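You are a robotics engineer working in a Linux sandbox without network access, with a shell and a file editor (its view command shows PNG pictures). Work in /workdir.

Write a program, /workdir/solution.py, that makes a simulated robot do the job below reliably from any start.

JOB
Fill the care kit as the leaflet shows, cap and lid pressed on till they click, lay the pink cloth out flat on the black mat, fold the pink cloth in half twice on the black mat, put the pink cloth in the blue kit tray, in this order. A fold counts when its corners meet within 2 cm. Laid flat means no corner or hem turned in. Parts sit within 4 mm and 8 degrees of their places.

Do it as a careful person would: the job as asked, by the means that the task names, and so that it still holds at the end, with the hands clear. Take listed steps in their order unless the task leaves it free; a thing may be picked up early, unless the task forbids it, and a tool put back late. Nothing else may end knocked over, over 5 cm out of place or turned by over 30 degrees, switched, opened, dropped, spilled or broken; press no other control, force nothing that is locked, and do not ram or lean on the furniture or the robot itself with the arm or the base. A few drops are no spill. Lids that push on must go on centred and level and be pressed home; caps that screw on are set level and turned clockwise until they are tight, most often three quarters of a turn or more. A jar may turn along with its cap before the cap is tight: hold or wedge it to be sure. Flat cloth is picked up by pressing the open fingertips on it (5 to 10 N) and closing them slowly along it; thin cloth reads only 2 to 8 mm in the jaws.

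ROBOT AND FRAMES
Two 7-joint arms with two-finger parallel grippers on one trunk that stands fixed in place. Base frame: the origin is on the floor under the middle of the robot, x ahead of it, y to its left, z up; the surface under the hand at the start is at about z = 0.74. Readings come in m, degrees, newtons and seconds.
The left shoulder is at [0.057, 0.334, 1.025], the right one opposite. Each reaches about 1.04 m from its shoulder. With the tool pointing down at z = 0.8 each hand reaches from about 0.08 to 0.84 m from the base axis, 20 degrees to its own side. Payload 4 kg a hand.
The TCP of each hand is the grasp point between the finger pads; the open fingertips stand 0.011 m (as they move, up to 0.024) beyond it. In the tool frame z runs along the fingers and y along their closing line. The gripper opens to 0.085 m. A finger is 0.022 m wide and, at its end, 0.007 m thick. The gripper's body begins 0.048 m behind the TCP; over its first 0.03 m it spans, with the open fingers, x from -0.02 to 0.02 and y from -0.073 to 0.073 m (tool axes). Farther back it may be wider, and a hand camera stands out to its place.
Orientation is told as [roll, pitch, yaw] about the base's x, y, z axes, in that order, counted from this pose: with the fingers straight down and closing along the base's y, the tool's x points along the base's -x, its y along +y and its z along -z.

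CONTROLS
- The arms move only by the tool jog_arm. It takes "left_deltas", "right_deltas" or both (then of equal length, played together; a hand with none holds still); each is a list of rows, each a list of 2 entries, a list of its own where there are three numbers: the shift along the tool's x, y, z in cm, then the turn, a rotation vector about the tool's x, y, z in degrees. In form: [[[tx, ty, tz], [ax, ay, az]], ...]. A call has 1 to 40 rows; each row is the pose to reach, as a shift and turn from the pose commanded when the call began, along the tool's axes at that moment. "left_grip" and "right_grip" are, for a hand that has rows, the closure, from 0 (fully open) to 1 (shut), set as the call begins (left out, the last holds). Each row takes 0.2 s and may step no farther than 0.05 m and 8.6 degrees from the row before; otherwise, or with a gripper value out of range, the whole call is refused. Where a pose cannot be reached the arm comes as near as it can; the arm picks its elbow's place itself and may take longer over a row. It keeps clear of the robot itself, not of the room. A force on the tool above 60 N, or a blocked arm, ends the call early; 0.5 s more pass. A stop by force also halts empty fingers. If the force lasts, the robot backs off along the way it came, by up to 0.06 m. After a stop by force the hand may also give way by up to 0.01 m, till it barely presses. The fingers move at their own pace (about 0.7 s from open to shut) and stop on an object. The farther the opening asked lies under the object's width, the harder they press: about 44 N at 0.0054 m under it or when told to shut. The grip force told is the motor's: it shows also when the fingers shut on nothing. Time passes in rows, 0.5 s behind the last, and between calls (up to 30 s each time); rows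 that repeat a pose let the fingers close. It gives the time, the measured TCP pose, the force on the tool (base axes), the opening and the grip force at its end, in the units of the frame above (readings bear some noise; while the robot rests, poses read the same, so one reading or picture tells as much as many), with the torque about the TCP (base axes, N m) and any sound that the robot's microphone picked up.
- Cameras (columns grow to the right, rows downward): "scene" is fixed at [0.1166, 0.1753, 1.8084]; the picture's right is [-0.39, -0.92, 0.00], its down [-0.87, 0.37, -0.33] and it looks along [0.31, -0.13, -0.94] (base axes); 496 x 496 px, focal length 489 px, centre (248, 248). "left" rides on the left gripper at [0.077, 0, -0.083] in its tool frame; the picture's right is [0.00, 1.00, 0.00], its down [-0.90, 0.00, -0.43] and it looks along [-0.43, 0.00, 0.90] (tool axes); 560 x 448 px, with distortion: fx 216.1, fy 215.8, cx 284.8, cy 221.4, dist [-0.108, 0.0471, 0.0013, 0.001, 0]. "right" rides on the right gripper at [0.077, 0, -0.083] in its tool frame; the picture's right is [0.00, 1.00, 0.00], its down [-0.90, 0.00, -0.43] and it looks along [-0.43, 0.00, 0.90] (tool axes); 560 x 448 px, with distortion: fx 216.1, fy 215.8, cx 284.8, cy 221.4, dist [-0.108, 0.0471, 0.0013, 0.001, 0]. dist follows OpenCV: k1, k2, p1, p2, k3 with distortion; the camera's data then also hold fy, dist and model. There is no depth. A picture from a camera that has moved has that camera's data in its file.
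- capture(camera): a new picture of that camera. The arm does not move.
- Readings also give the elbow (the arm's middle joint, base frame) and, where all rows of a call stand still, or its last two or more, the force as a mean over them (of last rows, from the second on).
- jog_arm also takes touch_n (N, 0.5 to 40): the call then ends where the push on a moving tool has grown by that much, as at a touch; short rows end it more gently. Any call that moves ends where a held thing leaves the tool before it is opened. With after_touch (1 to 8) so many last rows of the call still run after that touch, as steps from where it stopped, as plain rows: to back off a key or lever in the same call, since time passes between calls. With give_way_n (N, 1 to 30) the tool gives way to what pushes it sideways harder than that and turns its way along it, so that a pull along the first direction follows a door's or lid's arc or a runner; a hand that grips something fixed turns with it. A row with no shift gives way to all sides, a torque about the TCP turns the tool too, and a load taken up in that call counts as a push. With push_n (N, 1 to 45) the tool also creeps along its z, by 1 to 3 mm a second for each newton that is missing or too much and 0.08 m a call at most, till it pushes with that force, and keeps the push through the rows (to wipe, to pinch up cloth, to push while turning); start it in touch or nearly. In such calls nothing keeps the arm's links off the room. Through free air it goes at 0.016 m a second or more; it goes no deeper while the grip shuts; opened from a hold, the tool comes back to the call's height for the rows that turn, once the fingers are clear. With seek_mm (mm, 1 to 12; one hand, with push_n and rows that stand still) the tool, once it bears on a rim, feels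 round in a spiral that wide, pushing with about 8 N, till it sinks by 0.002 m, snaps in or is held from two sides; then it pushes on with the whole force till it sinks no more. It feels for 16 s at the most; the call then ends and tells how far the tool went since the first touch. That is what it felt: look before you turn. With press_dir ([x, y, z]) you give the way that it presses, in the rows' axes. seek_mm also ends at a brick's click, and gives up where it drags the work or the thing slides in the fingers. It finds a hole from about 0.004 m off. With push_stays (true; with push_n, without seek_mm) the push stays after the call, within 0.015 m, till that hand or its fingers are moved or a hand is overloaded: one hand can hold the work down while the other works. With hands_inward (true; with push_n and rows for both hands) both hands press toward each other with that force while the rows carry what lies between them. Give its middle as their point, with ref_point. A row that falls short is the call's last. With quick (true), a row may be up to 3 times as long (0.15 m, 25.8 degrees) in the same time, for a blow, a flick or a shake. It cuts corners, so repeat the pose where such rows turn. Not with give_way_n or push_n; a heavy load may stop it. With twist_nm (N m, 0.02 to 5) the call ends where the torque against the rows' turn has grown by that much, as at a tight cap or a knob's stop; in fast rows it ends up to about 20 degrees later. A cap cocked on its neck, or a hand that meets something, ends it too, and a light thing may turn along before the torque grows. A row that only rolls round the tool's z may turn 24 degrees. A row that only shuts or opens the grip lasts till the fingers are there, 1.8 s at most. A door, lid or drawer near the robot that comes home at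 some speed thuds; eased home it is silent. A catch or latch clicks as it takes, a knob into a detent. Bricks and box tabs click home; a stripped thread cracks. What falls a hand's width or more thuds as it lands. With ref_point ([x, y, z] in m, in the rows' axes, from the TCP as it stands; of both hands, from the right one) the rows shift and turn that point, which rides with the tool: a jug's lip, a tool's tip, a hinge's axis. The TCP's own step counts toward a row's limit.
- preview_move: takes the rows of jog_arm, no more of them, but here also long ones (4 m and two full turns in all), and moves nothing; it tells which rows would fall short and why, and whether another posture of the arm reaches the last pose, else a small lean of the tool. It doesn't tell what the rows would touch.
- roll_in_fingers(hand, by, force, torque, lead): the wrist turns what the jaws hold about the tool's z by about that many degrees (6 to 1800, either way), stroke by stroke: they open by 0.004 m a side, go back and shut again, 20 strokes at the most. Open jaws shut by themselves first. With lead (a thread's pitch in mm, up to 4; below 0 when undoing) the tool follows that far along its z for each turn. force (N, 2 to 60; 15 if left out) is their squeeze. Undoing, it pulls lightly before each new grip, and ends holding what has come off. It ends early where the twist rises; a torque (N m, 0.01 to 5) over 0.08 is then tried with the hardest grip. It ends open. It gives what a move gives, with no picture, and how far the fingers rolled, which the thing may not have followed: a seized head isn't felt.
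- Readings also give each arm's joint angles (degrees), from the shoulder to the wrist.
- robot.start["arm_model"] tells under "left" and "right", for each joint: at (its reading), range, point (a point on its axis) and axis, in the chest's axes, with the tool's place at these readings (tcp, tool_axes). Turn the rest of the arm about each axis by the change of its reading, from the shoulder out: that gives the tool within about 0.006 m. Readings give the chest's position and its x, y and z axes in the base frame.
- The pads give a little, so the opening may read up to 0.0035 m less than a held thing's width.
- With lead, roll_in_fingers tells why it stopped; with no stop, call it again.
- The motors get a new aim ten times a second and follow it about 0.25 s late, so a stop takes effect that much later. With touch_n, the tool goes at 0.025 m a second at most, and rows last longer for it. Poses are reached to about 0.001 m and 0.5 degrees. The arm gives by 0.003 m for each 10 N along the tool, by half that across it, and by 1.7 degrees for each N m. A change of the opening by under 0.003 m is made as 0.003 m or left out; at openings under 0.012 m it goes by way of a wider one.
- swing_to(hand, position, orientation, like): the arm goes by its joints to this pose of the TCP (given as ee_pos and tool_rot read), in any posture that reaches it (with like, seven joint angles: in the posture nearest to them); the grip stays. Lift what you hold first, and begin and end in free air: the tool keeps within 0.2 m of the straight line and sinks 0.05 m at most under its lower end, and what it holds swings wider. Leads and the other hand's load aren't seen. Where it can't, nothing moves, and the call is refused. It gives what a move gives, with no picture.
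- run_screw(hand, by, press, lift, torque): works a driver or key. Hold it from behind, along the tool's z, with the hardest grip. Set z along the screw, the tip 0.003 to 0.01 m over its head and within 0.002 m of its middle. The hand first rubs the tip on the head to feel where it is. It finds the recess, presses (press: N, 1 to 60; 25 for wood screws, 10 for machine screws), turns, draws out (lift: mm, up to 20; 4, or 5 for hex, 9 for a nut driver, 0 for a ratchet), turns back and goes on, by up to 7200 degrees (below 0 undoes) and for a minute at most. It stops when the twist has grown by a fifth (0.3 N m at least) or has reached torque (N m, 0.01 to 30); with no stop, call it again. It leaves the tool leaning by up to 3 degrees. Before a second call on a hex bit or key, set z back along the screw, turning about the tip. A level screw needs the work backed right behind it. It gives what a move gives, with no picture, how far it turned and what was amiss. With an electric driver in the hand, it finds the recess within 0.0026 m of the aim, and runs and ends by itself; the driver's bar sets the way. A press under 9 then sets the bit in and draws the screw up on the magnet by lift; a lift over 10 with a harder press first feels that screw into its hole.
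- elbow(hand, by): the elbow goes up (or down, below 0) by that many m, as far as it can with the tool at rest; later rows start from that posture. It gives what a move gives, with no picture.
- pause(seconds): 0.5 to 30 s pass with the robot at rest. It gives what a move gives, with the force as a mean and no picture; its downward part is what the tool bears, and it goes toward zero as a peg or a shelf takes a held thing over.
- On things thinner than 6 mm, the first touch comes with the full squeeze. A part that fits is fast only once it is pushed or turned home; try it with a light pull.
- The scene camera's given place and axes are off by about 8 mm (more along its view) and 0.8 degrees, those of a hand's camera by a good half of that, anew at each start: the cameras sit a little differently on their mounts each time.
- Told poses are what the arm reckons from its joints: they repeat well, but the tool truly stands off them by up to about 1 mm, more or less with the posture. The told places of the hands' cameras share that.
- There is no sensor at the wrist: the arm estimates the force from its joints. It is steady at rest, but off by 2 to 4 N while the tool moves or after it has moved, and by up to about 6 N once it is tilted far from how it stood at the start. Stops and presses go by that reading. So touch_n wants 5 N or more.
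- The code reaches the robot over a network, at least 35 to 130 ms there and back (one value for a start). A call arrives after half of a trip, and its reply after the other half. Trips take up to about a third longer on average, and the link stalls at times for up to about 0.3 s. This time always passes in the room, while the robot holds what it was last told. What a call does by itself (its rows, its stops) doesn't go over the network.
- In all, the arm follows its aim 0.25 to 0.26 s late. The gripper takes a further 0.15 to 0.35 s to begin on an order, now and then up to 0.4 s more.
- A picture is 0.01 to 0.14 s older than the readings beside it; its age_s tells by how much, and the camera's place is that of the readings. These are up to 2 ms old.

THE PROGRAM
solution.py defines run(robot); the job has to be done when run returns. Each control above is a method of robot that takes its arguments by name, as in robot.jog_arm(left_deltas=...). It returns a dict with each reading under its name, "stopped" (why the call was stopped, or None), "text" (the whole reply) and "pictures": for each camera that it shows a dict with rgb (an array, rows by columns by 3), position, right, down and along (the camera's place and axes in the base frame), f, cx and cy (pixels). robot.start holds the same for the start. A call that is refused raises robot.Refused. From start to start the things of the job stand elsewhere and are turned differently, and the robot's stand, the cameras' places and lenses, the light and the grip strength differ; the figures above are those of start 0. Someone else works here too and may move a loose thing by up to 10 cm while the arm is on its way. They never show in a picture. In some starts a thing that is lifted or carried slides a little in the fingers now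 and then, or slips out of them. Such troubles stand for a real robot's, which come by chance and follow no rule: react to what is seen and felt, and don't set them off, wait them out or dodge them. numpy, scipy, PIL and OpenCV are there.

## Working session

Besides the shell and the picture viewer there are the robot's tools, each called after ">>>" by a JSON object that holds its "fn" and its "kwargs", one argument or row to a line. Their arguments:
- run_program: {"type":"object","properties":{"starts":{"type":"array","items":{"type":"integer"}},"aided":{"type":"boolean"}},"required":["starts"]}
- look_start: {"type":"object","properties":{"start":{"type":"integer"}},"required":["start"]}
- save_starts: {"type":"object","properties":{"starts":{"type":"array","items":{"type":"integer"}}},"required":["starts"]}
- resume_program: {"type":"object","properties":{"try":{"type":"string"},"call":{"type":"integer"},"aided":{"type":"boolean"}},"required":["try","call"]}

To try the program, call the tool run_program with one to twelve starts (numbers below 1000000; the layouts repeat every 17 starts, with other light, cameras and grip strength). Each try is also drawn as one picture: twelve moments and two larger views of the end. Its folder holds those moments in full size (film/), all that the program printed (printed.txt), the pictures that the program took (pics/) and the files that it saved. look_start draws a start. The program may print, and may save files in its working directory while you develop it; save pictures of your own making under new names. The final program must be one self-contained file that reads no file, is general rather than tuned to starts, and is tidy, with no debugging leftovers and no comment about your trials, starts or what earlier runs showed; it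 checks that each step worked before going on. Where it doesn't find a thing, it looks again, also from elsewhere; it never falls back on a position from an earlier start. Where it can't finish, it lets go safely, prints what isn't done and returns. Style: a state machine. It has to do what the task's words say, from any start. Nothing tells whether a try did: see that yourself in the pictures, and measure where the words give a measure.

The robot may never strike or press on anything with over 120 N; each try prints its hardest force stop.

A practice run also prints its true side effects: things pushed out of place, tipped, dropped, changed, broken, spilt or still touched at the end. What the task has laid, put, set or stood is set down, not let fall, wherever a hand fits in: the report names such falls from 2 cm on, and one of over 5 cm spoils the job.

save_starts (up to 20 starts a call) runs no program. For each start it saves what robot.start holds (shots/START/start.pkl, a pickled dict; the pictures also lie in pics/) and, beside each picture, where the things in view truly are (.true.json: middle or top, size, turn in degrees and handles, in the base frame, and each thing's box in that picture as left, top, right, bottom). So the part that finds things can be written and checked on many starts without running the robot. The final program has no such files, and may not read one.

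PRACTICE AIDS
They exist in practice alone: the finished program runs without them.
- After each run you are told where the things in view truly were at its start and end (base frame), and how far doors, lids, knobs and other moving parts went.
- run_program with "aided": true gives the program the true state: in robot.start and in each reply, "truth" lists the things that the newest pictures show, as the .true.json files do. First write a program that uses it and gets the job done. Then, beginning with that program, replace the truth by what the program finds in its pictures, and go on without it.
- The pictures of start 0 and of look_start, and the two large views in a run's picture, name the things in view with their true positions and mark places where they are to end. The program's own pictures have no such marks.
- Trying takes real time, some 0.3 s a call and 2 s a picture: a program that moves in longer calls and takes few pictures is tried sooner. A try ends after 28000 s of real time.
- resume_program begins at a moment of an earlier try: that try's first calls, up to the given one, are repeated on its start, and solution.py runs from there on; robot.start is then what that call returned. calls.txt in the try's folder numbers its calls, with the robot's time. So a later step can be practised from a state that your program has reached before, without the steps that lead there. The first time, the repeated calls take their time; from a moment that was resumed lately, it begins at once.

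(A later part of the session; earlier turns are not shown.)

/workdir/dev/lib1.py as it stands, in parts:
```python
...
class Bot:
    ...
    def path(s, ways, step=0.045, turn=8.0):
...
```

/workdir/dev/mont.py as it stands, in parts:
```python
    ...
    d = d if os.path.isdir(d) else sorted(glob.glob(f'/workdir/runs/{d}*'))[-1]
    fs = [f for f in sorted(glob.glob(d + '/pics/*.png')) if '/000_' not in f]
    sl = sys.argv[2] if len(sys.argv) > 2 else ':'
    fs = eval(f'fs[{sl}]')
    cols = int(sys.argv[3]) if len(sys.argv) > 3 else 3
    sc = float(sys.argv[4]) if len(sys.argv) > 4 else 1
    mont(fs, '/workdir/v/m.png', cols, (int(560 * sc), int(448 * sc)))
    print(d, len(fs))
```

>>> {"fn": "run_program", "kwargs": {
  "starts": [0,3,4,7,11,16],
  "aided": true
}}

```text
start 0: the program ran to its end; ended at 39 s after 12 calls; force stops 0; side effects: none; picture: runs/005_start0/film.png
truly, at the start (base frame, m): blue mist bottle middle [0.601, -0.232, 0.784], turned 94.0 degrees; red dust blower middle [0.495, -0.209, 0.784], turned -121.0 degrees; silver polish tin middle [0.441, -0.307, 0.755], turned -40.0 degrees; brown dropper bottle middle [0.391, -0.384, 0.774], turned 151.0 degrees; green swab tube middle [0.347, -0.295, 0.773], turned 128.0 degrees; yellow port brush middle [0.363, -0.202, 0.77], turned -70.0 degrees; orange pump cap middle [0.425, -0.206, 0.754], turned 145.0 degrees; purple tin lid middle [0.556, -0.295, 0.745], turned -92.0 degrees; pink cloth middle [0.764, 0.414, 0.763], its own corners [[0.812, 0.325, 0.758], [0.776, 0.428, 0.74], [0.773, 0.481, 0.758], [0.72, 0.356, 0.741]], 22% lying open; black mat top [0.482, 0.28, 0.74], turned -90.0 degrees; kit case top [0.522, -0.06, 0.744], turned -90.0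 degrees; blue kit tray middle [0.475, -0.06, 0.752], turned -90.0 degrees; pocketed middle frame middle [0.497, -0.475, 0.756], turned -90.0 degrees; care kit leaflet middle [0.767, 0.064, 0.873], turned -81.0 degrees; wide parts rest middle [0.497, -0.525, 0.746], turned -90.0 degrees
truly, at the end (base frame, m): blue mist bottle middle [0.601, -0.232, 0.784], turned 94.0 degrees; red dust blower middle [0.495, -0.209, 0.784], turned -121.0 degrees; silver polish tin middle [0.441, -0.307, 0.755], turned -40.0 degrees; brown dropper bottle middle [0.391, -0.384, 0.774], turned 151.0 degrees; green swab tube middle [0.347, -0.295, 0.773], turned 128.0 degrees; yellow port brush middle [0.363, -0.202, 0.77], turned -70.0 degrees; orange pump cap middle [0.425, -0.206, 0.754], turned 145.0 degrees; purple tin lid middle [0.556, -0.295, 0.745], turned -92.0 degrees; pink cloth middle [0.382, 0.185, 0.76], its own corners [[0.411, 0.164, 0.747], [0.466, 0.308, 0.761], [0.449, 0.256, 0.754], [0.369, 0.145, 0.743]], 27% lying open; black mat top [0.482, 0.28, 0.74], turned -90.0 degrees; kit case top [0.522, -0.06, 0.744], turned -90.0 degrees; pocketed middle frame middle [0.497, -0.475, 0.756], turned -90.0 degrees; wide parts rest middle [0.497, -0.525, 0.746], turned -90.0 degrees; blue kit tray middle [0.475, -0.06, 0.752], turned -90.0 degrees; copper backed screen middle [0.497, -0.575, 0.754], turned -90.0 degrees; care kit leaflet middle [0.767, 0.064, 0.873], turned -81.0 degrees
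  CLOTH  [[0.812, 0.325, 0.758], [0.776, 0.428, 0.74], [0.773, 0.481, 0.758], [0.72, 0.356, 0.741]] top 0.808 open 0.22 t 0.0
  swing left [ -4.   5.  -0. 104.  -2.  51.   4.] 0.0 t=8.0 wall=9 p=[0.4999, 0.3501, 1.0504] rot=[-0.3, 20.1, 179.8] F=[-2.5, 0.3, -2.9] w=0.0851 gf=0.1 q=[ -9.   5.  -6. 104.  -0.  51.   4.] 
  swing right [ -2.  -1.  -0. 110.  -9.  52.  26.] 0.0 t=14.6 wall=16 p=[0.4507, -0.2995, 1.0498] rot=[0.3, 20.1, -160.0] F=[0.6, 0.1, -0.6] w=0.0851 gf=0.1 q=[-12.  -1. -10. 110.  -9.  52.  26.] 
232.81529354676684 0
  touch t=18.6 wall=29 p=[0.7328, 0.3716, 0.7642] rot=[0.0, 0.0, -127.3] F=[0.5, -0.6, 1.1] w=0.0403 gf=0.2 q=[ -2.  66.   6.  47.  -6.  67. -46.] stopped in row 4 (left hand): the force on the tool changed by as much as was asked; the c
  push t=19.8 wall=34 p=[0.7327, 0.3717, 0.7638] rot=[0.1, 0.1, -127.3] F=[-0.5, -1.0, 5.5] w=0.0403 gf=1.2 q=[ -2.  66.   6.  47.  -6.  67. -46.] 
  shut t=23.6 wall=55 p=[0.7339, 0.3721, 0.7658] rot=[0.2, 0.2, -127.3] F=[-1.9, 0.6, 7.1] w=0.002 gf=43.5 q=[ -2.  66.   6.  47.  -6.  67. -46.] 
  CLOTH up [[0.619, 0.35, 1.057], [0.707, 0.413, 0.992], [0.603, 0.398, 0.975], [0.614, 0.355, 1.114]] top 1.186 open 0.13 t 27.6
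  CLOTH down [[0.411, 0.164, 0.748], [0.466, 0.308, 0.762], [0.45, 0.256, 0.753], [0.373, 0.142, 0.746]] top 0.809 open 0.26 t 32.7
t=32.7 wall=103 p=[0.3209, 0.1175, 0.7722] rot=[0.0, 45.1, -135.1] F=[-1.1, 2.7, -0.9] w=0.002 gf=43.5 q=[  72.   49.   -2.  119.   54.   52. -168.] 
t=38.8 wall=120 p=[0.4486, 0.2795, 1.0524] rot=[0.1, 25.6, 179.9] F=[-3.1, 0.3, -2.5] w=0.0512 gf=0.1 q=[ 52.  -7.  36. 117.  14.  45. -22.] 
  CLOTH end [[0.411, 0.164, 0.747], [0.466, 0.308, 0.761], [0.449, 0.256, 0.754], [0.369, 0.145, 0.743]] top 0.8 open 0.27 t 38.8

start 3: the program ran to its end; ended at 40 s after 12 calls; force stops 0; side effects: none; picture: runs/005_start3/film.png
truly, at the start (base frame, m): blue mist bottle middle [0.835, -0.209, 0.784], turned 68.0 degrees; red dust blower middle [0.511, -0.242, 0.784], turned 96.0 degrees; silver polish tin middle [0.466, -0.376, 0.755], turned 104.0 degrees; brown dropper bottle middle [0.673, -0.3, 0.774], turned -28.0 degrees; green swab tube middle [0.73, -0.399, 0.773], turned 77.0 degrees; yellow port brush middle [0.748, -0.28, 0.77], turned -160.0 degrees; orange pump cap middle [0.724, -0.223, 0.754], turned -98.0 degrees; purple tin lid middle [0.425, -0.245, 0.745], turned 171.0 degrees; pink cloth middle [0.874, 0.356, 0.759], its own corners [[0.921, 0.249, 0.772], [0.9, 0.357, 0.741], [0.894, 0.495, 0.741], [0.794, 0.322, 0.741]], 32% lying open; black mat top [0.582, 0.28, 0.74], turned -90.0 degrees; kit case top [0.622, -0.06, 0.744], turned -90.0 degrees; blue kit tray middle [0.575, -0.06, 0.752], turned -90.0 degrees; pocketed middle frame middle [0.597, -0.475, 0.756], turned -90.0 degrees; wide parts rest middle [0.597, -0.525, 0.746], turned -90.0 degrees
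truly, at the end (base frame, m): blue mist bottle middle [0.835, -0.209, 0.784], turned 68.0 degrees; red dust blower middle [0.511, -0.242, 0.784], turned 96.0 degrees; silver polish tin middle [0.466, -0.376, 0.755], turned 104.0 degrees; brown dropper bottle middle [0.673, -0.3, 0.774], turned -28.0 degrees; green swab tube middle [0.73, -0.399, 0.773], turned 77.0 degrees; yellow port brush middle [0.748, -0.28, 0.77], turned -160.0 degrees; orange pump cap middle [0.724, -0.223, 0.754], turned -98.0 degrees; purple tin lid middle [0.425, -0.245, 0.745], turned 171.0 degrees; pink cloth middle [0.52, 0.22, 0.758], its own corners [[0.567, 0.219, 0.741], [0.573, 0.379, 0.78], [0.557, 0.257, 0.741], [0.452, 0.115, 0.741]], 35% lying open; black mat top [0.582, 0.28, 0.74], turned -90.0 degrees; kit case top [0.622, -0.06, 0.744], turned -90.0 degrees; pocketed middle frame middle [0.597, -0.475, 0.756], turned -90.0 degrees; blue kit tray middle [0.575, -0.06, 0.752], turned -90.0 degrees; wide parts rest middle [0.597, -0.525, 0.746], turned -90.0 degrees; copper backed screen middle [0.597, -0.575, 0.754], turned -90.0 degrees
  CLOTH  [[0.921, 0.249, 0.772], [0.9, 0.357, 0.741], [0.894, 0.495, 0.741], [0.794, 0.322, 0.741]] top 0.797 open 0.32 t 0.0
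  swing left [ -4.   5.  -0. 104.  -2.  51.   4.] 0.0 t=8.5 wall=9 p=[0.5001, 0.3503, 1.0503] rot=[-0.2, 20.0, -180.0] F=[-0.4, 1.9, -1.7] w=0.0853 gf=0.1 q=[ -7.   5.  -4. 104.  -1.  51.   4.] 
  swing right [ -2.  -1.  -0. 110.  -9.  52.  26.] 0.0 t=15.0 wall=18 p=[0.45, -0.3003, 1.0499] rot=[0.2, 20.0, -160.0] F=[2.1, 0.6, 1.6] w=0.0853 gf=0.1 q=[-14.  -0. -12. 110.  -9.  52.  26.] 
203.02549200852803 9
  touch t=19.7 wall=30 p=[0.8098, 0.3286, 0.7656] rot=[-0.2, 8.8, -157.1] F=[-0.2, 1.5, 0.9] w=0.0405 gf=0.7 q=[  2.  73.   4.  32.   0.  68. -24.] stopped in row 5 (left hand): the force on the tool changed by as much as was asked; the c
  push t=20.8 wall=34 p=[0.8097, 0.3286, 0.7653] rot=[-0.2, 9.0, -157.1] F=[0.7, 2.1, 5.3] w=0.0405 gf=1.3 q=[  3.  73.   4.  32.   0.  67. -25.] 
  shut t=25.4 wall=55 p=[0.8095, 0.3303, 0.7734] rot=[-0.1, 9.3, -157.0] F=[-0.1, 1.5, 7.4] w=0.0027 gf=40.6 q=[  2.  72.   4.  33.   0.  67. -24.] 
  CLOTH up [[0.696, 0.361, 0.968], [0.759, 0.478, 0.874], [0.678, 0.375, 0.911], [0.703, 0.374, 1.116]] top 1.164 open 0.14 t 29.3
  CLOTH down [[0.568, 0.22, 0.741], [0.573, 0.379, 0.781], [0.557, 0.257, 0.741], [0.441, 0.127, 0.742]] top 0.791 open 0.33 t 34.4
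t=34.4 wall=99 p=[0.4192, 0.1162, 0.7675] rot=[0.0, 45.1, -135.2] F=[-1.1, 1.2, 0.7] w=0.002 gf=40.9 q=[  85.   57.   36.  112.   26.   32. -129.] 
t=39.6 wall=110 p=[0.5487, 0.2786, 1.0472] rot=[0.4, 25.3, -179.8] F=[-0.4, -0.6, 0.9] w=0.0512 gf=0.1 q=[ -1.  10. -11. 102.   7.  44. -13.] 
  CLOTH end [[0.567, 0.219, 0.741], [0.573, 0.379, 0.78], [0.557, 0.257, 0.741], [0.452, 0.115, 0.741]] top 0.792 open 0.35 t 39.6

start 4: the program ran to its end; ended at 37 s after 12 calls; force stops 0; side effects: none; picture: runs/005_start4/film.png
truly, at the start (base frame, m): blue mist bottle middle [0.667, -0.325, 0.784], turned 26.0 degrees; red dust blower middle [0.36, -0.464, 0.784], turned -122.0 degrees; silver polish tin middle [0.509, -0.419, 0.755], turned -106.0 degrees; brown dropper bottle middle [0.722, -0.363, 0.774], turned 138.0 degrees; green swab tube middle [0.343, -0.313, 0.773], turned 98.0 degrees; yellow port brush middle [0.407, -0.317, 0.77], turned -125.0 degrees; orange pump cap middle [0.391, -0.373, 0.754], turned 13.0 degrees; purple tin lid middle [0.433, -0.427, 0.745], turned 180.0 degrees; pink cloth middle [0.724, 0.288, 0.76], its own corners [[0.809, 0.225, 0.753], [0.75, 0.307, 0.741], [0.715, 0.411, 0.741], [0.663, 0.206, 0.741]], 31% lying open; black mat top [0.432, 0.18, 0.74], turned -90.0 degrees; kit case top [0.472, -0.16, 0.744], turned -90.0 degrees; blue kit tray middle [0.425, -0.16, 0.752], turned -90.0 degrees; care kit leaflet middle [0.756, -0.023, 0.873], turned -92.0 degrees; pocketed middle frame middle [0.447, -0.575, 0.756], turned -90.0 degrees
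truly, at the end (base frame, m): blue mist bottle middle [0.667, -0.325, 0.784], turned 26.0 degrees; red dust blower middle [0.36, -0.464, 0.784], turned -122.0 degrees; silver polish tin middle [0.509, -0.419, 0.755], turned -106.0 degrees; brown dropper bottle middle [0.722, -0.363, 0.774], turned 138.0 degrees; green swab tube middle [0.343, -0.313, 0.773], turned 98.0 degrees; yellow port brush middle [0.407, -0.317, 0.77], turned -125.0 degrees; orange pump cap middle [0.391, -0.373, 0.754], turned 13.0 degrees; purple tin lid middle [0.433, -0.427, 0.745], turned 180.0 degrees; pink cloth middle [0.42, 0.114, 0.755], its own corners [[0.444, 0.131, 0.757], [0.605, 0.137, 0.741], [0.379, 0.213, 0.741], [0.269, 0.01, 0.741]], 48% lying open; black mat top [0.432, 0.18, 0.74], turned -90.0 degrees; kit case top [0.472, -0.16, 0.744], turned -90.0 degrees; blue kit tray middle [0.425, -0.16, 0.752], turned -90.0 degrees; pocketed middle frame middle [0.447, -0.575, 0.756], turned -90.0 degrees; wide parts rest middle [0.447, -0.625, 0.746], turned -90.0 degrees
  CLOTH  [[0.809, 0.225, 0.753], [0.75, 0.307, 0.741], [0.715, 0.411, 0.741], [0.663, 0.206, 0.741]] top 0.806 open 0.31 t 0.0
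  swing left [ -4.   5.  -0. 104.  -2.  51.   4.] 0.0 t=7.4 wall=8 p=[0.4999, 0.3502, 1.0498] rot=[-0.1, 20.1, 179.8] F=[0.8, -1.0, -1.9] w=0.0853 gf=0.1 q=[ -7.   5.  -3. 104.  -1.  51.   4.] 
  swing right [ -2.  -1.  -0. 110.  -9.  52.  26.] 0.0 t=14.1 wall=17 p=[0.4496, -0.2999, 1.0502] rot=[0.1, 20.4, -159.9] F=[0.2, -0.1, -0.3] w=0.0853 gf=0.0 q=[-15.  -1. -13. 110. -10.  52.  26.] 
233.3543508353797 0
  touch t=18.2 wall=29 p=[0.6752, 0.2219, 0.7675] rot=[0.0, 0.0, -126.8] F=[-0.8, -0.2, -0.2] w=0.0401 gf=0.1 q=[ 15.  59.  11.  64. -11.  58. -56.] stopped in row 3 (left hand): the force on the tool changed by as much as was asked; the c
  push t=19.4 wall=34 p=[0.6757, 0.2223, 0.7648] rot=[0.1, 0.1, -126.7] F=[-3.3, 0.3, 7.0] w=0.0401 gf=0.8 q=[ 15.  59.  11.  64. -11.  58. -56.] 
  shut t=21.9 wall=44 p=[0.6758, 0.2221, 0.7659] rot=[0.2, 0.3, -126.7] F=[-2.4, -0.8, 6.7] w=0.0017 gf=38.8 q=[ 15.  59.  11.  64. -11.  58. -57.] 
  CLOTH up [[0.535, 0.216, 0.945], [0.645, 0.28, 0.814], [0.527, 0.327, 0.896], [0.542, 0.273, 1.13]] top 1.166 open 0.16 t 25.9
  CLOTH down [[0.444, 0.13, 0.757], [0.605, 0.137, 0.741], [0.379, 0.213, 0.741], [0.265, 0.014, 0.747]] top 0.786 open 0.46 t 31.3
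t=31.3 wall=87 p=[0.2685, 0.0173, 0.7709] rot=[-0.2, 44.5, -135.2] F=[1.0, 0.5, -1.2] w=0.0017 gf=38.8 q=[  89.   53.    8.  102.   32.   59. -152.] 
t=36.8 wall=101 p=[0.3985, 0.1801, 1.0501] rot=[0.2, 25.0, -179.7] F=[0.1, -1.1, -2.0] w=0.0507 gf=0.0 q=[ 66.  -7.  28. 117.  24.  51. -51.] 
  CLOTH end [[0.444, 0.131, 0.757], [0.605, 0.137, 0.741], [0.379, 0.213, 0.741], [0.269, 0.01, 0.741]] top 0.784 open 0.48 t 36.8

start 7: the program ran to its end; ended at 39 s after 12 calls; force stops 0; side effects: none; picture: runs/005_start7/film.png
truly, at the start (base frame, m): blue mist bottle middle [0.324, -0.234, 0.784], turned 68.0 degrees; red dust blower middle [0.413, -0.37, 0.784], turned -85.0 degrees; silver polish tin middle [0.631, -0.389, 0.755], turned -41.0 degrees; brown dropper bottle middle [0.426, -0.211, 0.774], turned -167.0 degrees; green swab tube middle [0.523, -0.308, 0.773], turned 111.0 degrees; yellow port brush middle [0.483, -0.362, 0.77], turned 118.0 degrees; orange pump cap middle [0.473, -0.301, 0.754], turned 45.0 degrees; purple tin lid middle [0.547, -0.244, 0.745], turned 81.0 degrees; pink cloth middle [0.862, 0.345, 0.761], its own corners [[0.897, 0.233, 0.752], [0.886, 0.343, 0.741], [0.912, 0.476, 0.741], [0.768, 0.304, 0.741]], 31% lying open; black mat top [0.482, 0.28, 0.74], turned -90.0 degrees; kit case top [0.522, -0.06, 0.744], turned -90.0 degrees; blue kit tray middle [0.475, -0.06, 0.752], turned -90.0 degrees; pocketed middle frame middle [0.497, -0.475, 0.756], turned -90.0 degrees; care kit leaflet middle [0.788, -0.079, 0.873], turned -89.0 degrees; wide parts rest middle [0.497, -0.525, 0.746], turned -90.0 degrees; copper backed screen middle [0.497, -0.575, 0.754], turned -90.0 degrees
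truly, at the end (base frame, m): blue mist bottle middle [0.324, -0.234, 0.784], turned 68.0 degrees; red dust blower middle [0.413, -0.37, 0.784], turned -85.0 degrees; silver polish tin middle [0.631, -0.389, 0.755], turned -41.0 degrees; brown dropper bottle middle [0.426, -0.211, 0.774], turned -167.0 degrees; green swab tube middle [0.523, -0.308, 0.773], turned 111.0 degrees; yellow port brush middle [0.483, -0.362, 0.77], turned 118.0 degrees; orange pump cap middle [0.473, -0.301, 0.754], turned 45.0 degrees; purple tin lid middle [0.547, -0.244, 0.745], turned 81.0 degrees; pink cloth middle [0.472, 0.247, 0.756], its own corners [[0.536, 0.27, 0.766], [0.616, 0.341, 0.741], [0.515, 0.311, 0.742], [0.321, 0.115, 0.748]], 36% lying open; black mat top [0.482, 0.28, 0.74], turned -90.0 degrees; kit case top [0.522, -0.06, 0.744], turned -90.0 degrees; pocketed middle frame middle [0.497, -0.475, 0.756], turned -90.0 degrees; wide parts rest middle [0.497, -0.525, 0.746], turned -90.0 degrees; blue kit tray middle [0.475, -0.06, 0.752], turned -90.0 degrees; copper backed screen middle [0.497, -0.575, 0.754], turned -90.0 degrees
  CLOTH  [[0.897, 0.233, 0.752], [0.886, 0.343, 0.741], [0.912, 0.476, 0.741], [0.768, 0.304, 0.741]] top 0.807 open 0.31 t 0.0
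  swing left [ -4.   5.  -0. 104.  -2.  51.   4.] 0.0 t=7.9 wall=8 p=[0.4999, 0.3504, 1.0503] rot=[0.1, 19.9, -179.9] F=[2.7, 0.0, -0.5] w=0.0851 gf=0.1 q=[ -7.   5.  -4. 104.  -1.  51.   4.] 
  swing right [ -2.  -1.  -0. 110.  -9.  52.  26.] 0.0 t=14.4 wall=16 p=[0.45, -0.3005, 1.05] rot=[0.0, 20.2, -160.0] F=[0.4, 0.2, -0.3] w=0.0851 gf=0.0 q=[-14.  -1. -12. 110. -10.  52.  26.] 
203.56539587058197 6
  touch t=18.9 wall=26 p=[0.7844, 0.3112, 0.7641] rot=[-0.1, 6.1, -156.3] F=[2.4, 0.4, 2.2] w=0.0409 gf=0.3 q=[  4.  70.   4.  38.  -0.  67. -26.] stopped in row 5 (left hand): the force on the tool changed by as much as was asked; the c
  push t=20.1 wall=30 p=[0.7844, 0.3111, 0.7639] rot=[-0.2, 6.3, -156.3] F=[1.7, 0.7, 5.4] w=0.0409 gf=0.9 q=[  4.  70.   4.  38.  -0.  66. -26.] 
  shut t=23.8 wall=46 p=[0.7851, 0.3131, 0.7656] rot=[-0.2, 6.1, -156.3] F=[0.3, 3.0, 6.8] w=0.0015 gf=37.2 q=[  3.  70.   4.  37.  -0.  67. -26.] 
  CLOTH up [[0.711, 0.394, 0.913], [0.618, 0.35, 0.763], [0.616, 0.439, 0.874], [0.592, 0.374, 1.142]] top 1.151 open 0.15 t 28.2
  CLOTH down [[0.536, 0.271, 0.769], [0.616, 0.341, 0.741], [0.515, 0.31, 0.742], [0.318, 0.117, 0.755]] top 0.79 open 0.36 t 33.5
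t=33.5 wall=87 p=[0.3197, 0.1185, 0.7706] rot=[0.4, 45.3, -134.7] F=[0.7, 2.1, 0.4] w=0.0015 gf=37.2 q=[  76.   50.    3.  119.   51.   50. -166.] 
t=39.0 wall=98 p=[0.4473, 0.2803, 1.0515] rot=[0.1, 25.8, 179.8] F=[1.5, 1.1, 0.6] w=0.0517 gf=0.0 q=[ 63.  -9.  46. 117.  19.  45. -26.] 
  CLOTH end [[0.536, 0.27, 0.766], [0.616, 0.341, 0.741], [0.515, 0.311, 0.742], [0.321, 0.115, 0.748]] top 0.79 open 0.36 t 39.0

start 11: the program ran to its end; ended at 37 s after 12 calls; force stops 0; side effects: none; picture: runs/005_start11/film.png
truly, at the start (base frame, m): blue mist bottle middle [0.368, -0.262, 0.784], turned -133.0 degrees; red dust blower middle [0.824, -0.315, 0.784], turned 137.0 degrees; silver polish tin middle [0.478, -0.391, 0.755], turned -115.0 degrees; brown dropper bottle middle [0.466, -0.25, 0.774], turned -156.0 degrees; green swab tube middle [0.539, -0.226, 0.773], turned 137.0 degrees; yellow port brush middle [0.374, -0.356, 0.77], turned 154.0 degrees; orange pump cap middle [0.637, -0.395, 0.754], turned 55.0 degrees; purple tin lid middle [0.616, -0.251, 0.745], turned -87.0 degrees; pink cloth middle [0.857, 0.332, 0.757], its own corners [[0.944, 0.227, 0.744], [0.908, 0.349, 0.743], [0.921, 0.439, 0.741], [0.73, 0.319, 0.741]], 37% lying open; black mat top [0.532, 0.28, 0.74], turned -90.0 degrees; kit case top [0.572, -0.06, 0.744], turned -90.0 degrees; blue kit tray middle [0.525, -0.06, 0.752], turned -90.0 degrees; care kit leaflet middle [0.862, 0.058, 0.873], turned -82.0 degrees
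truly, at the end (base frame, m): blue mist bottle middle [0.368, -0.262, 0.784], turned -133.0 degrees; red dust blower middle [0.824, -0.315, 0.784], turned 137.0 degrees; silver polish tin middle [0.478, -0.391, 0.755], turned -115.0 degrees; brown dropper bottle middle [0.466, -0.25, 0.774], turned -156.0 degrees; green swab tube middle [0.539, -0.226, 0.773], turned 137.0 degrees; yellow port brush middle [0.374, -0.356, 0.77], turned 154.0 degrees; orange pump cap middle [0.637, -0.395, 0.754], turned 55.0 degrees; purple tin lid middle [0.616, -0.251, 0.745], turned -87.0 degrees; pink cloth middle [0.505, 0.244, 0.755], its own corners [[0.518, 0.267, 0.741], [0.631, 0.322, 0.742], [0.547, 0.289, 0.769], [0.362, 0.111, 0.747]], 38% lying open; black mat top [0.532, 0.28, 0.74], turned -90.0 degrees; kit case top [0.572, -0.06, 0.744], turned -90.0 degrees; pocketed middle frame middle [0.547, -0.475, 0.756], turned -90.0 degrees; blue kit tray middle [0.525, -0.06, 0.752], turned -90.0 degrees; wide parts rest middle [0.547, -0.525, 0.746], turned -90.0 degrees; copper backed screen middle [0.547, -0.575, 0.754], turned -90.0 degrees
  CLOTH  [[0.944, 0.227, 0.744], [0.908, 0.349, 0.743], [0.921, 0.439, 0.741], [0.73, 0.319, 0.741]] top 0.792 open 0.37 t 0.0
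  swing left [ -4.   5.  -0. 104.  -2.  51.   4.] 0.0 t=7.8 wall=8 p=[0.5003, 0.3501, 1.0501] rot=[0.0, 20.2, 179.9] F=[0.3, 0.3, -1.4] w=0.0853 gf=0.1 q=[ -4.   5.  -1. 104.  -2.  51.   4.] 
  swing right [ -2.  -1.  -0. 110.  -9.  52.  26.] 0.0 t=14.4 wall=16 p=[0.4502, -0.3002, 1.05] rot=[0.1, 20.0, -159.9] F=[-0.2, 0.7, -1.6] w=0.0853 gf=0.0 q=[-11.  -0. -10. 110.  -9.  52.  26.] 
185.84456587738688 0
  touch t=18.5 wall=25 p=[0.7501, 0.3213, 0.7641] rot=[0.1, 0.2, -174.0] F=[-0.1, 1.3, -0.5] w=0.04 gf=0.2 q=[ 1. 69.  2. 40. -2. 71. -6.] stopped in row 4 (left hand): the force on the tool changed by as much as was asked; the c
  push t=19.6 wall=29 p=[0.7504, 0.3217, 0.7636] rot=[-0.1, 0.4, -173.9] F=[-2.8, 1.0, 7.6] w=0.0403 gf=1.0 q=[ 1. 69.  2. 41. -2. 70. -6.] 
  shut t=22.2 wall=41 p=[0.7522, 0.3234, 0.7655] rot=[-0.2, 0.7, -174.0] F=[-0.4, 3.1, 7.8] w=0.0016 gf=34.8 q=[ 1. 69.  2. 41. -2. 70. -6.] 
  CLOTH up [[0.611, 0.382, 0.935], [0.733, 0.393, 0.796], [0.667, 0.395, 0.878], [0.637, 0.371, 1.136]] top 1.164 open 0.17 t 26.1
  CLOTH down [[0.518, 0.267, 0.741], [0.631, 0.322, 0.742], [0.547, 0.289, 0.77], [0.362, 0.112, 0.751]] top 0.796 open 0.37 t 31.3
t=31.3 wall=78 p=[0.3691, 0.1187, 0.7725] rot=[-0.3, 45.3, -135.4] F=[1.9, 2.6, -0.8] w=0.0016 gf=34.9 q=[  84.   52.   24.  117.   39.   39. -146.] 
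t=36.8 wall=87 p=[0.4989, 0.28, 1.0528] rot=[-0.1, 25.4, 179.7] F=[-0.1, 0.0, -1.4] w=0.0512 gf=0.0 q=[  3.   2.  -6. 109.   6.  44. -12.] 
  CLOTH end [[0.518, 0.267, 0.741], [0.631, 0.322, 0.742], [0.547, 0.289, 0.769], [0.362, 0.111, 0.747]] top 0.796 open 0.38 t 36.8

start 16: the program ran to its end; ended at 38 s after 12 calls; force stops 0; side effects: none; picture: runs/005_start16/film.png
truly, at the start (base frame, m): blue mist bottle middle [0.272, -0.573, 0.784], turned 11.0 degrees; red dust blower middle [0.515, -0.448, 0.784], turned 177.0 degrees; silver polish tin middle [0.275, -0.458, 0.755], turned -63.0 degrees; brown dropper bottle middle [0.399, -0.407, 0.774], turned 155.0 degrees; green swab tube middle [0.582, -0.399, 0.773], turned -68.0 degrees; yellow port brush middle [0.44, -0.506, 0.77], turned -65.0 degrees; orange pump cap middle [0.391, -0.458, 0.754], turned -70.0 degrees; purple tin lid middle [0.362, -0.528, 0.745], turned 7.0 degrees; pink cloth middle [0.716, 0.1, 0.761], its own corners [[0.788, 0.025, 0.748], [0.738, 0.111, 0.743], [0.696, 0.21, 0.741], [0.672, 0.021, 0.742]], 29% lying open; black mat top [0.432, 0.08, 0.74], turned -90.0 degrees; kit case top [0.472, -0.26, 0.744], turned -90.0 degrees; blue kit tray middle [0.425, -0.26, 0.752], turned -90.0 degrees; pocketed middle frame middle [0.447, -0.675, 0.756], turned -90.0 degrees; care kit leaflet middle [0.731, -0.249, 0.873], turned -84.0 degrees; wide parts rest middle [0.447, -0.725, 0.746], turned -90.0 degrees
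truly, at the end (base frame, m): blue mist bottle middle [0.272, -0.573, 0.784], turned 11.0 degrees; red dust blower middle [0.515, -0.448, 0.784], turned 177.0 degrees; silver polish tin middle [0.275, -0.458, 0.755], turned -63.0 degrees; brown dropper bottle middle [0.399, -0.407, 0.774], turned 155.0 degrees; green swab tube middle [0.582, -0.399, 0.773], turned -68.0 degrees; yellow port brush middle [0.44, -0.506, 0.77], turned -65.0 degrees; orange pump cap middle [0.391, -0.458, 0.754], turned -70.0 degrees; purple tin lid middle [0.362, -0.528, 0.745], turned 7.0 degrees; pink cloth middle [0.385, 0.033, 0.755], its own corners [[0.462, -0.018, 0.769], [0.421, 0.198, 0.765], [0.418, 0.075, 0.741], [0.33, -0.089, 0.743]], 36% lying open; black mat top [0.432, 0.08, 0.74], turned -90.0 degrees; kit case top [0.472, -0.26, 0.744], turned -90.0 degrees; blue kit tray middle [0.425, -0.26, 0.752], turned -90.0 degrees; care kit leaflet middle [0.731, -0.249, 0.873], turned -84.0 degrees
  CLOTH  [[0.788, 0.025, 0.748], [0.738, 0.111, 0.743], [0.696, 0.21, 0.741], [0.672, 0.021, 0.742]] top 0.805 open 0.29 t 0.0
  swing left [ -4.   5.  -0. 104.  -2.  51.   4.] 0.0 t=7.1 wall=8 p=[0.5001, 0.3497, 1.0504] rot=[0.0, 20.2, 179.8] F=[-1.0, 0.6, 0.9] w=0.0851 gf=0.1 q=[ -2.   5.   2. 104.  -2.  51.   5.] 
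  swing right [ -2.  -1.  -0. 110.  -9.  52.  26.] 0.0 t=16.9 wall=20 p=[0.4504, -0.3006, 1.0502] rot=[-0.1, 20.0, -160.0] F=[0.0, -0.5, -1.2] w=0.0851 gf=0.0 q=[ 14.  -1.  15. 111.  -9.  52.  26.] 
240.88385373392111 0
  touch t=21.6 wall=32 p=[0.6821, 0.0384, 0.7643] rot=[-0.1, 0.2, -119.2] F=[-0.6, 1.5, 1.9] w=0.0409 gf=0.6 q=[ 30.  69.  17.  42. -16.  71. -79.] stopped in row 4 (left hand): the force on the tool changed by as much as was asked; the c
  push t=22.8 wall=37 p=[0.6823, 0.0382, 0.7641] rot=[-0.1, 0.2, -119.2] F=[-1.5, 2.0, 5.6] w=0.0413 gf=1.4 q=[ 30.  69.  17.  42. -16.  71. -79.] 
  shut t=25.2 wall=45 p=[0.682, 0.0383, 0.7657] rot=[0.1, 0.2, -119.2] F=[-1.3, 1.4, 6.9] w=0.0018 gf=30.6 q=[ 30.  68.  17.  42. -16.  71. -79.] 
  CLOTH up [[0.575, 0.142, 0.952], [0.615, 0.279, 0.86], [0.491, 0.184, 0.913], [0.574, 0.155, 1.115]] top 1.172 open 0.17 t 29.8
  CLOTH down [[0.458, -0.018, 0.77], [0.421, 0.198, 0.765], [0.418, 0.075, 0.741], [0.323, -0.089, 0.753]] top 0.789 open 0.36 t 35.0
t=35.0 wall=89 p=[0.2696, -0.082, 0.7688] rot=[-0.2, 45.0, -135.2] F=[-2.9, 3.0, 0.6] w=0.0018 gf=30.1 q=[  94.   62.   18.   80.   21.   70. -138.] 
   !! left hand out of reach, approached as far as the arm can: row 1 (row 1: the arm would meet the other arm; short by 0.013 m and 0.0 degrees)
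t=37.8 wall=96 p=[0.264, -0.0873, 0.7826] rot=[-0.1, 44.8, -135.0] F=[-1.8, 2.5, -0.2] w=0.0511 gf=0.1 q=[  94.   61.   18.   79.   20.   72. -138.] left hand out of reach, approached as far as the arm can: row 1 (row 1: the arm would meet
  CLOTH end [[0.462, -0.018, 0.769], [0.421, 0.198, 0.765], [0.418, 0.075, 0.741], [0.33, -0.089, 0.743]] top 0.786 open 0.36 t 37.8
```

```bash
cd /workdir; cat > dev/mm.py <<'EOF'
"""montage across runs: mm.py RUNNO 'slice' cols scale [crop]"""
import sys, glob, os, re, cv2, numpy as np
no = sys.argv[1]; sl = sys.argv[2]; cols = int(sys.argv[3]); sc = float(sys.argv[4])
crop = eval(sys.argv[5]) if len(sys.argv) > 5 else None
L = []
for d in sorted(glob.glob(f'/workdir/runs/{no}*'), key=lambda d: (d.split('/')[-1][:3], int(re.findall(r'\d+', d)[-1]))):
    fs = [f for f in sorted(glob.glob(d + '/pics/*.png'), key=lambda f: int(os.path.basename(f).split('_')[0])) if '/000_' not in f]
    fs = eval(f'fs[{sl}]')
    for f in ([fs] if isinstance(fs, str) else fs):
        im = cv2.imread(f)
        if im.shape[0] == 496: im = cv2.resize(im, (448, 448)); im = np.hstack([im, np.zeros((448, 112, 3), np.uint8)])
        if crop: im = im[crop[1]:crop[3], crop[0]:crop[2]]
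        im = cv2.resize(im, None, fx=sc, fy=sc, interpolation=cv2.INTER_AREA if sc < 1 else cv2.INTER_CUBIC)
        cv2.putText(im, d.split('_', 1)[-1].replace('start', 's') + ' ' + os.path.basename(f)[:-4], (4, 14), 0, 0.5, (0, 255, 255), 1, cv2.LINE_AA)
        L.append(im)
while len(L) % cols: L.append(np.zeros_like(L[0]))
cv2.imwrite('/workdir/v/m.png', np.vstack([np.hstack(L[i:i + cols]) for i in range(0, len(L), cols)]))
EOF
python3 dev/mm.py 005 -1 3 1.3 "(80,0,480,330)"
```

```text
(no output)
```

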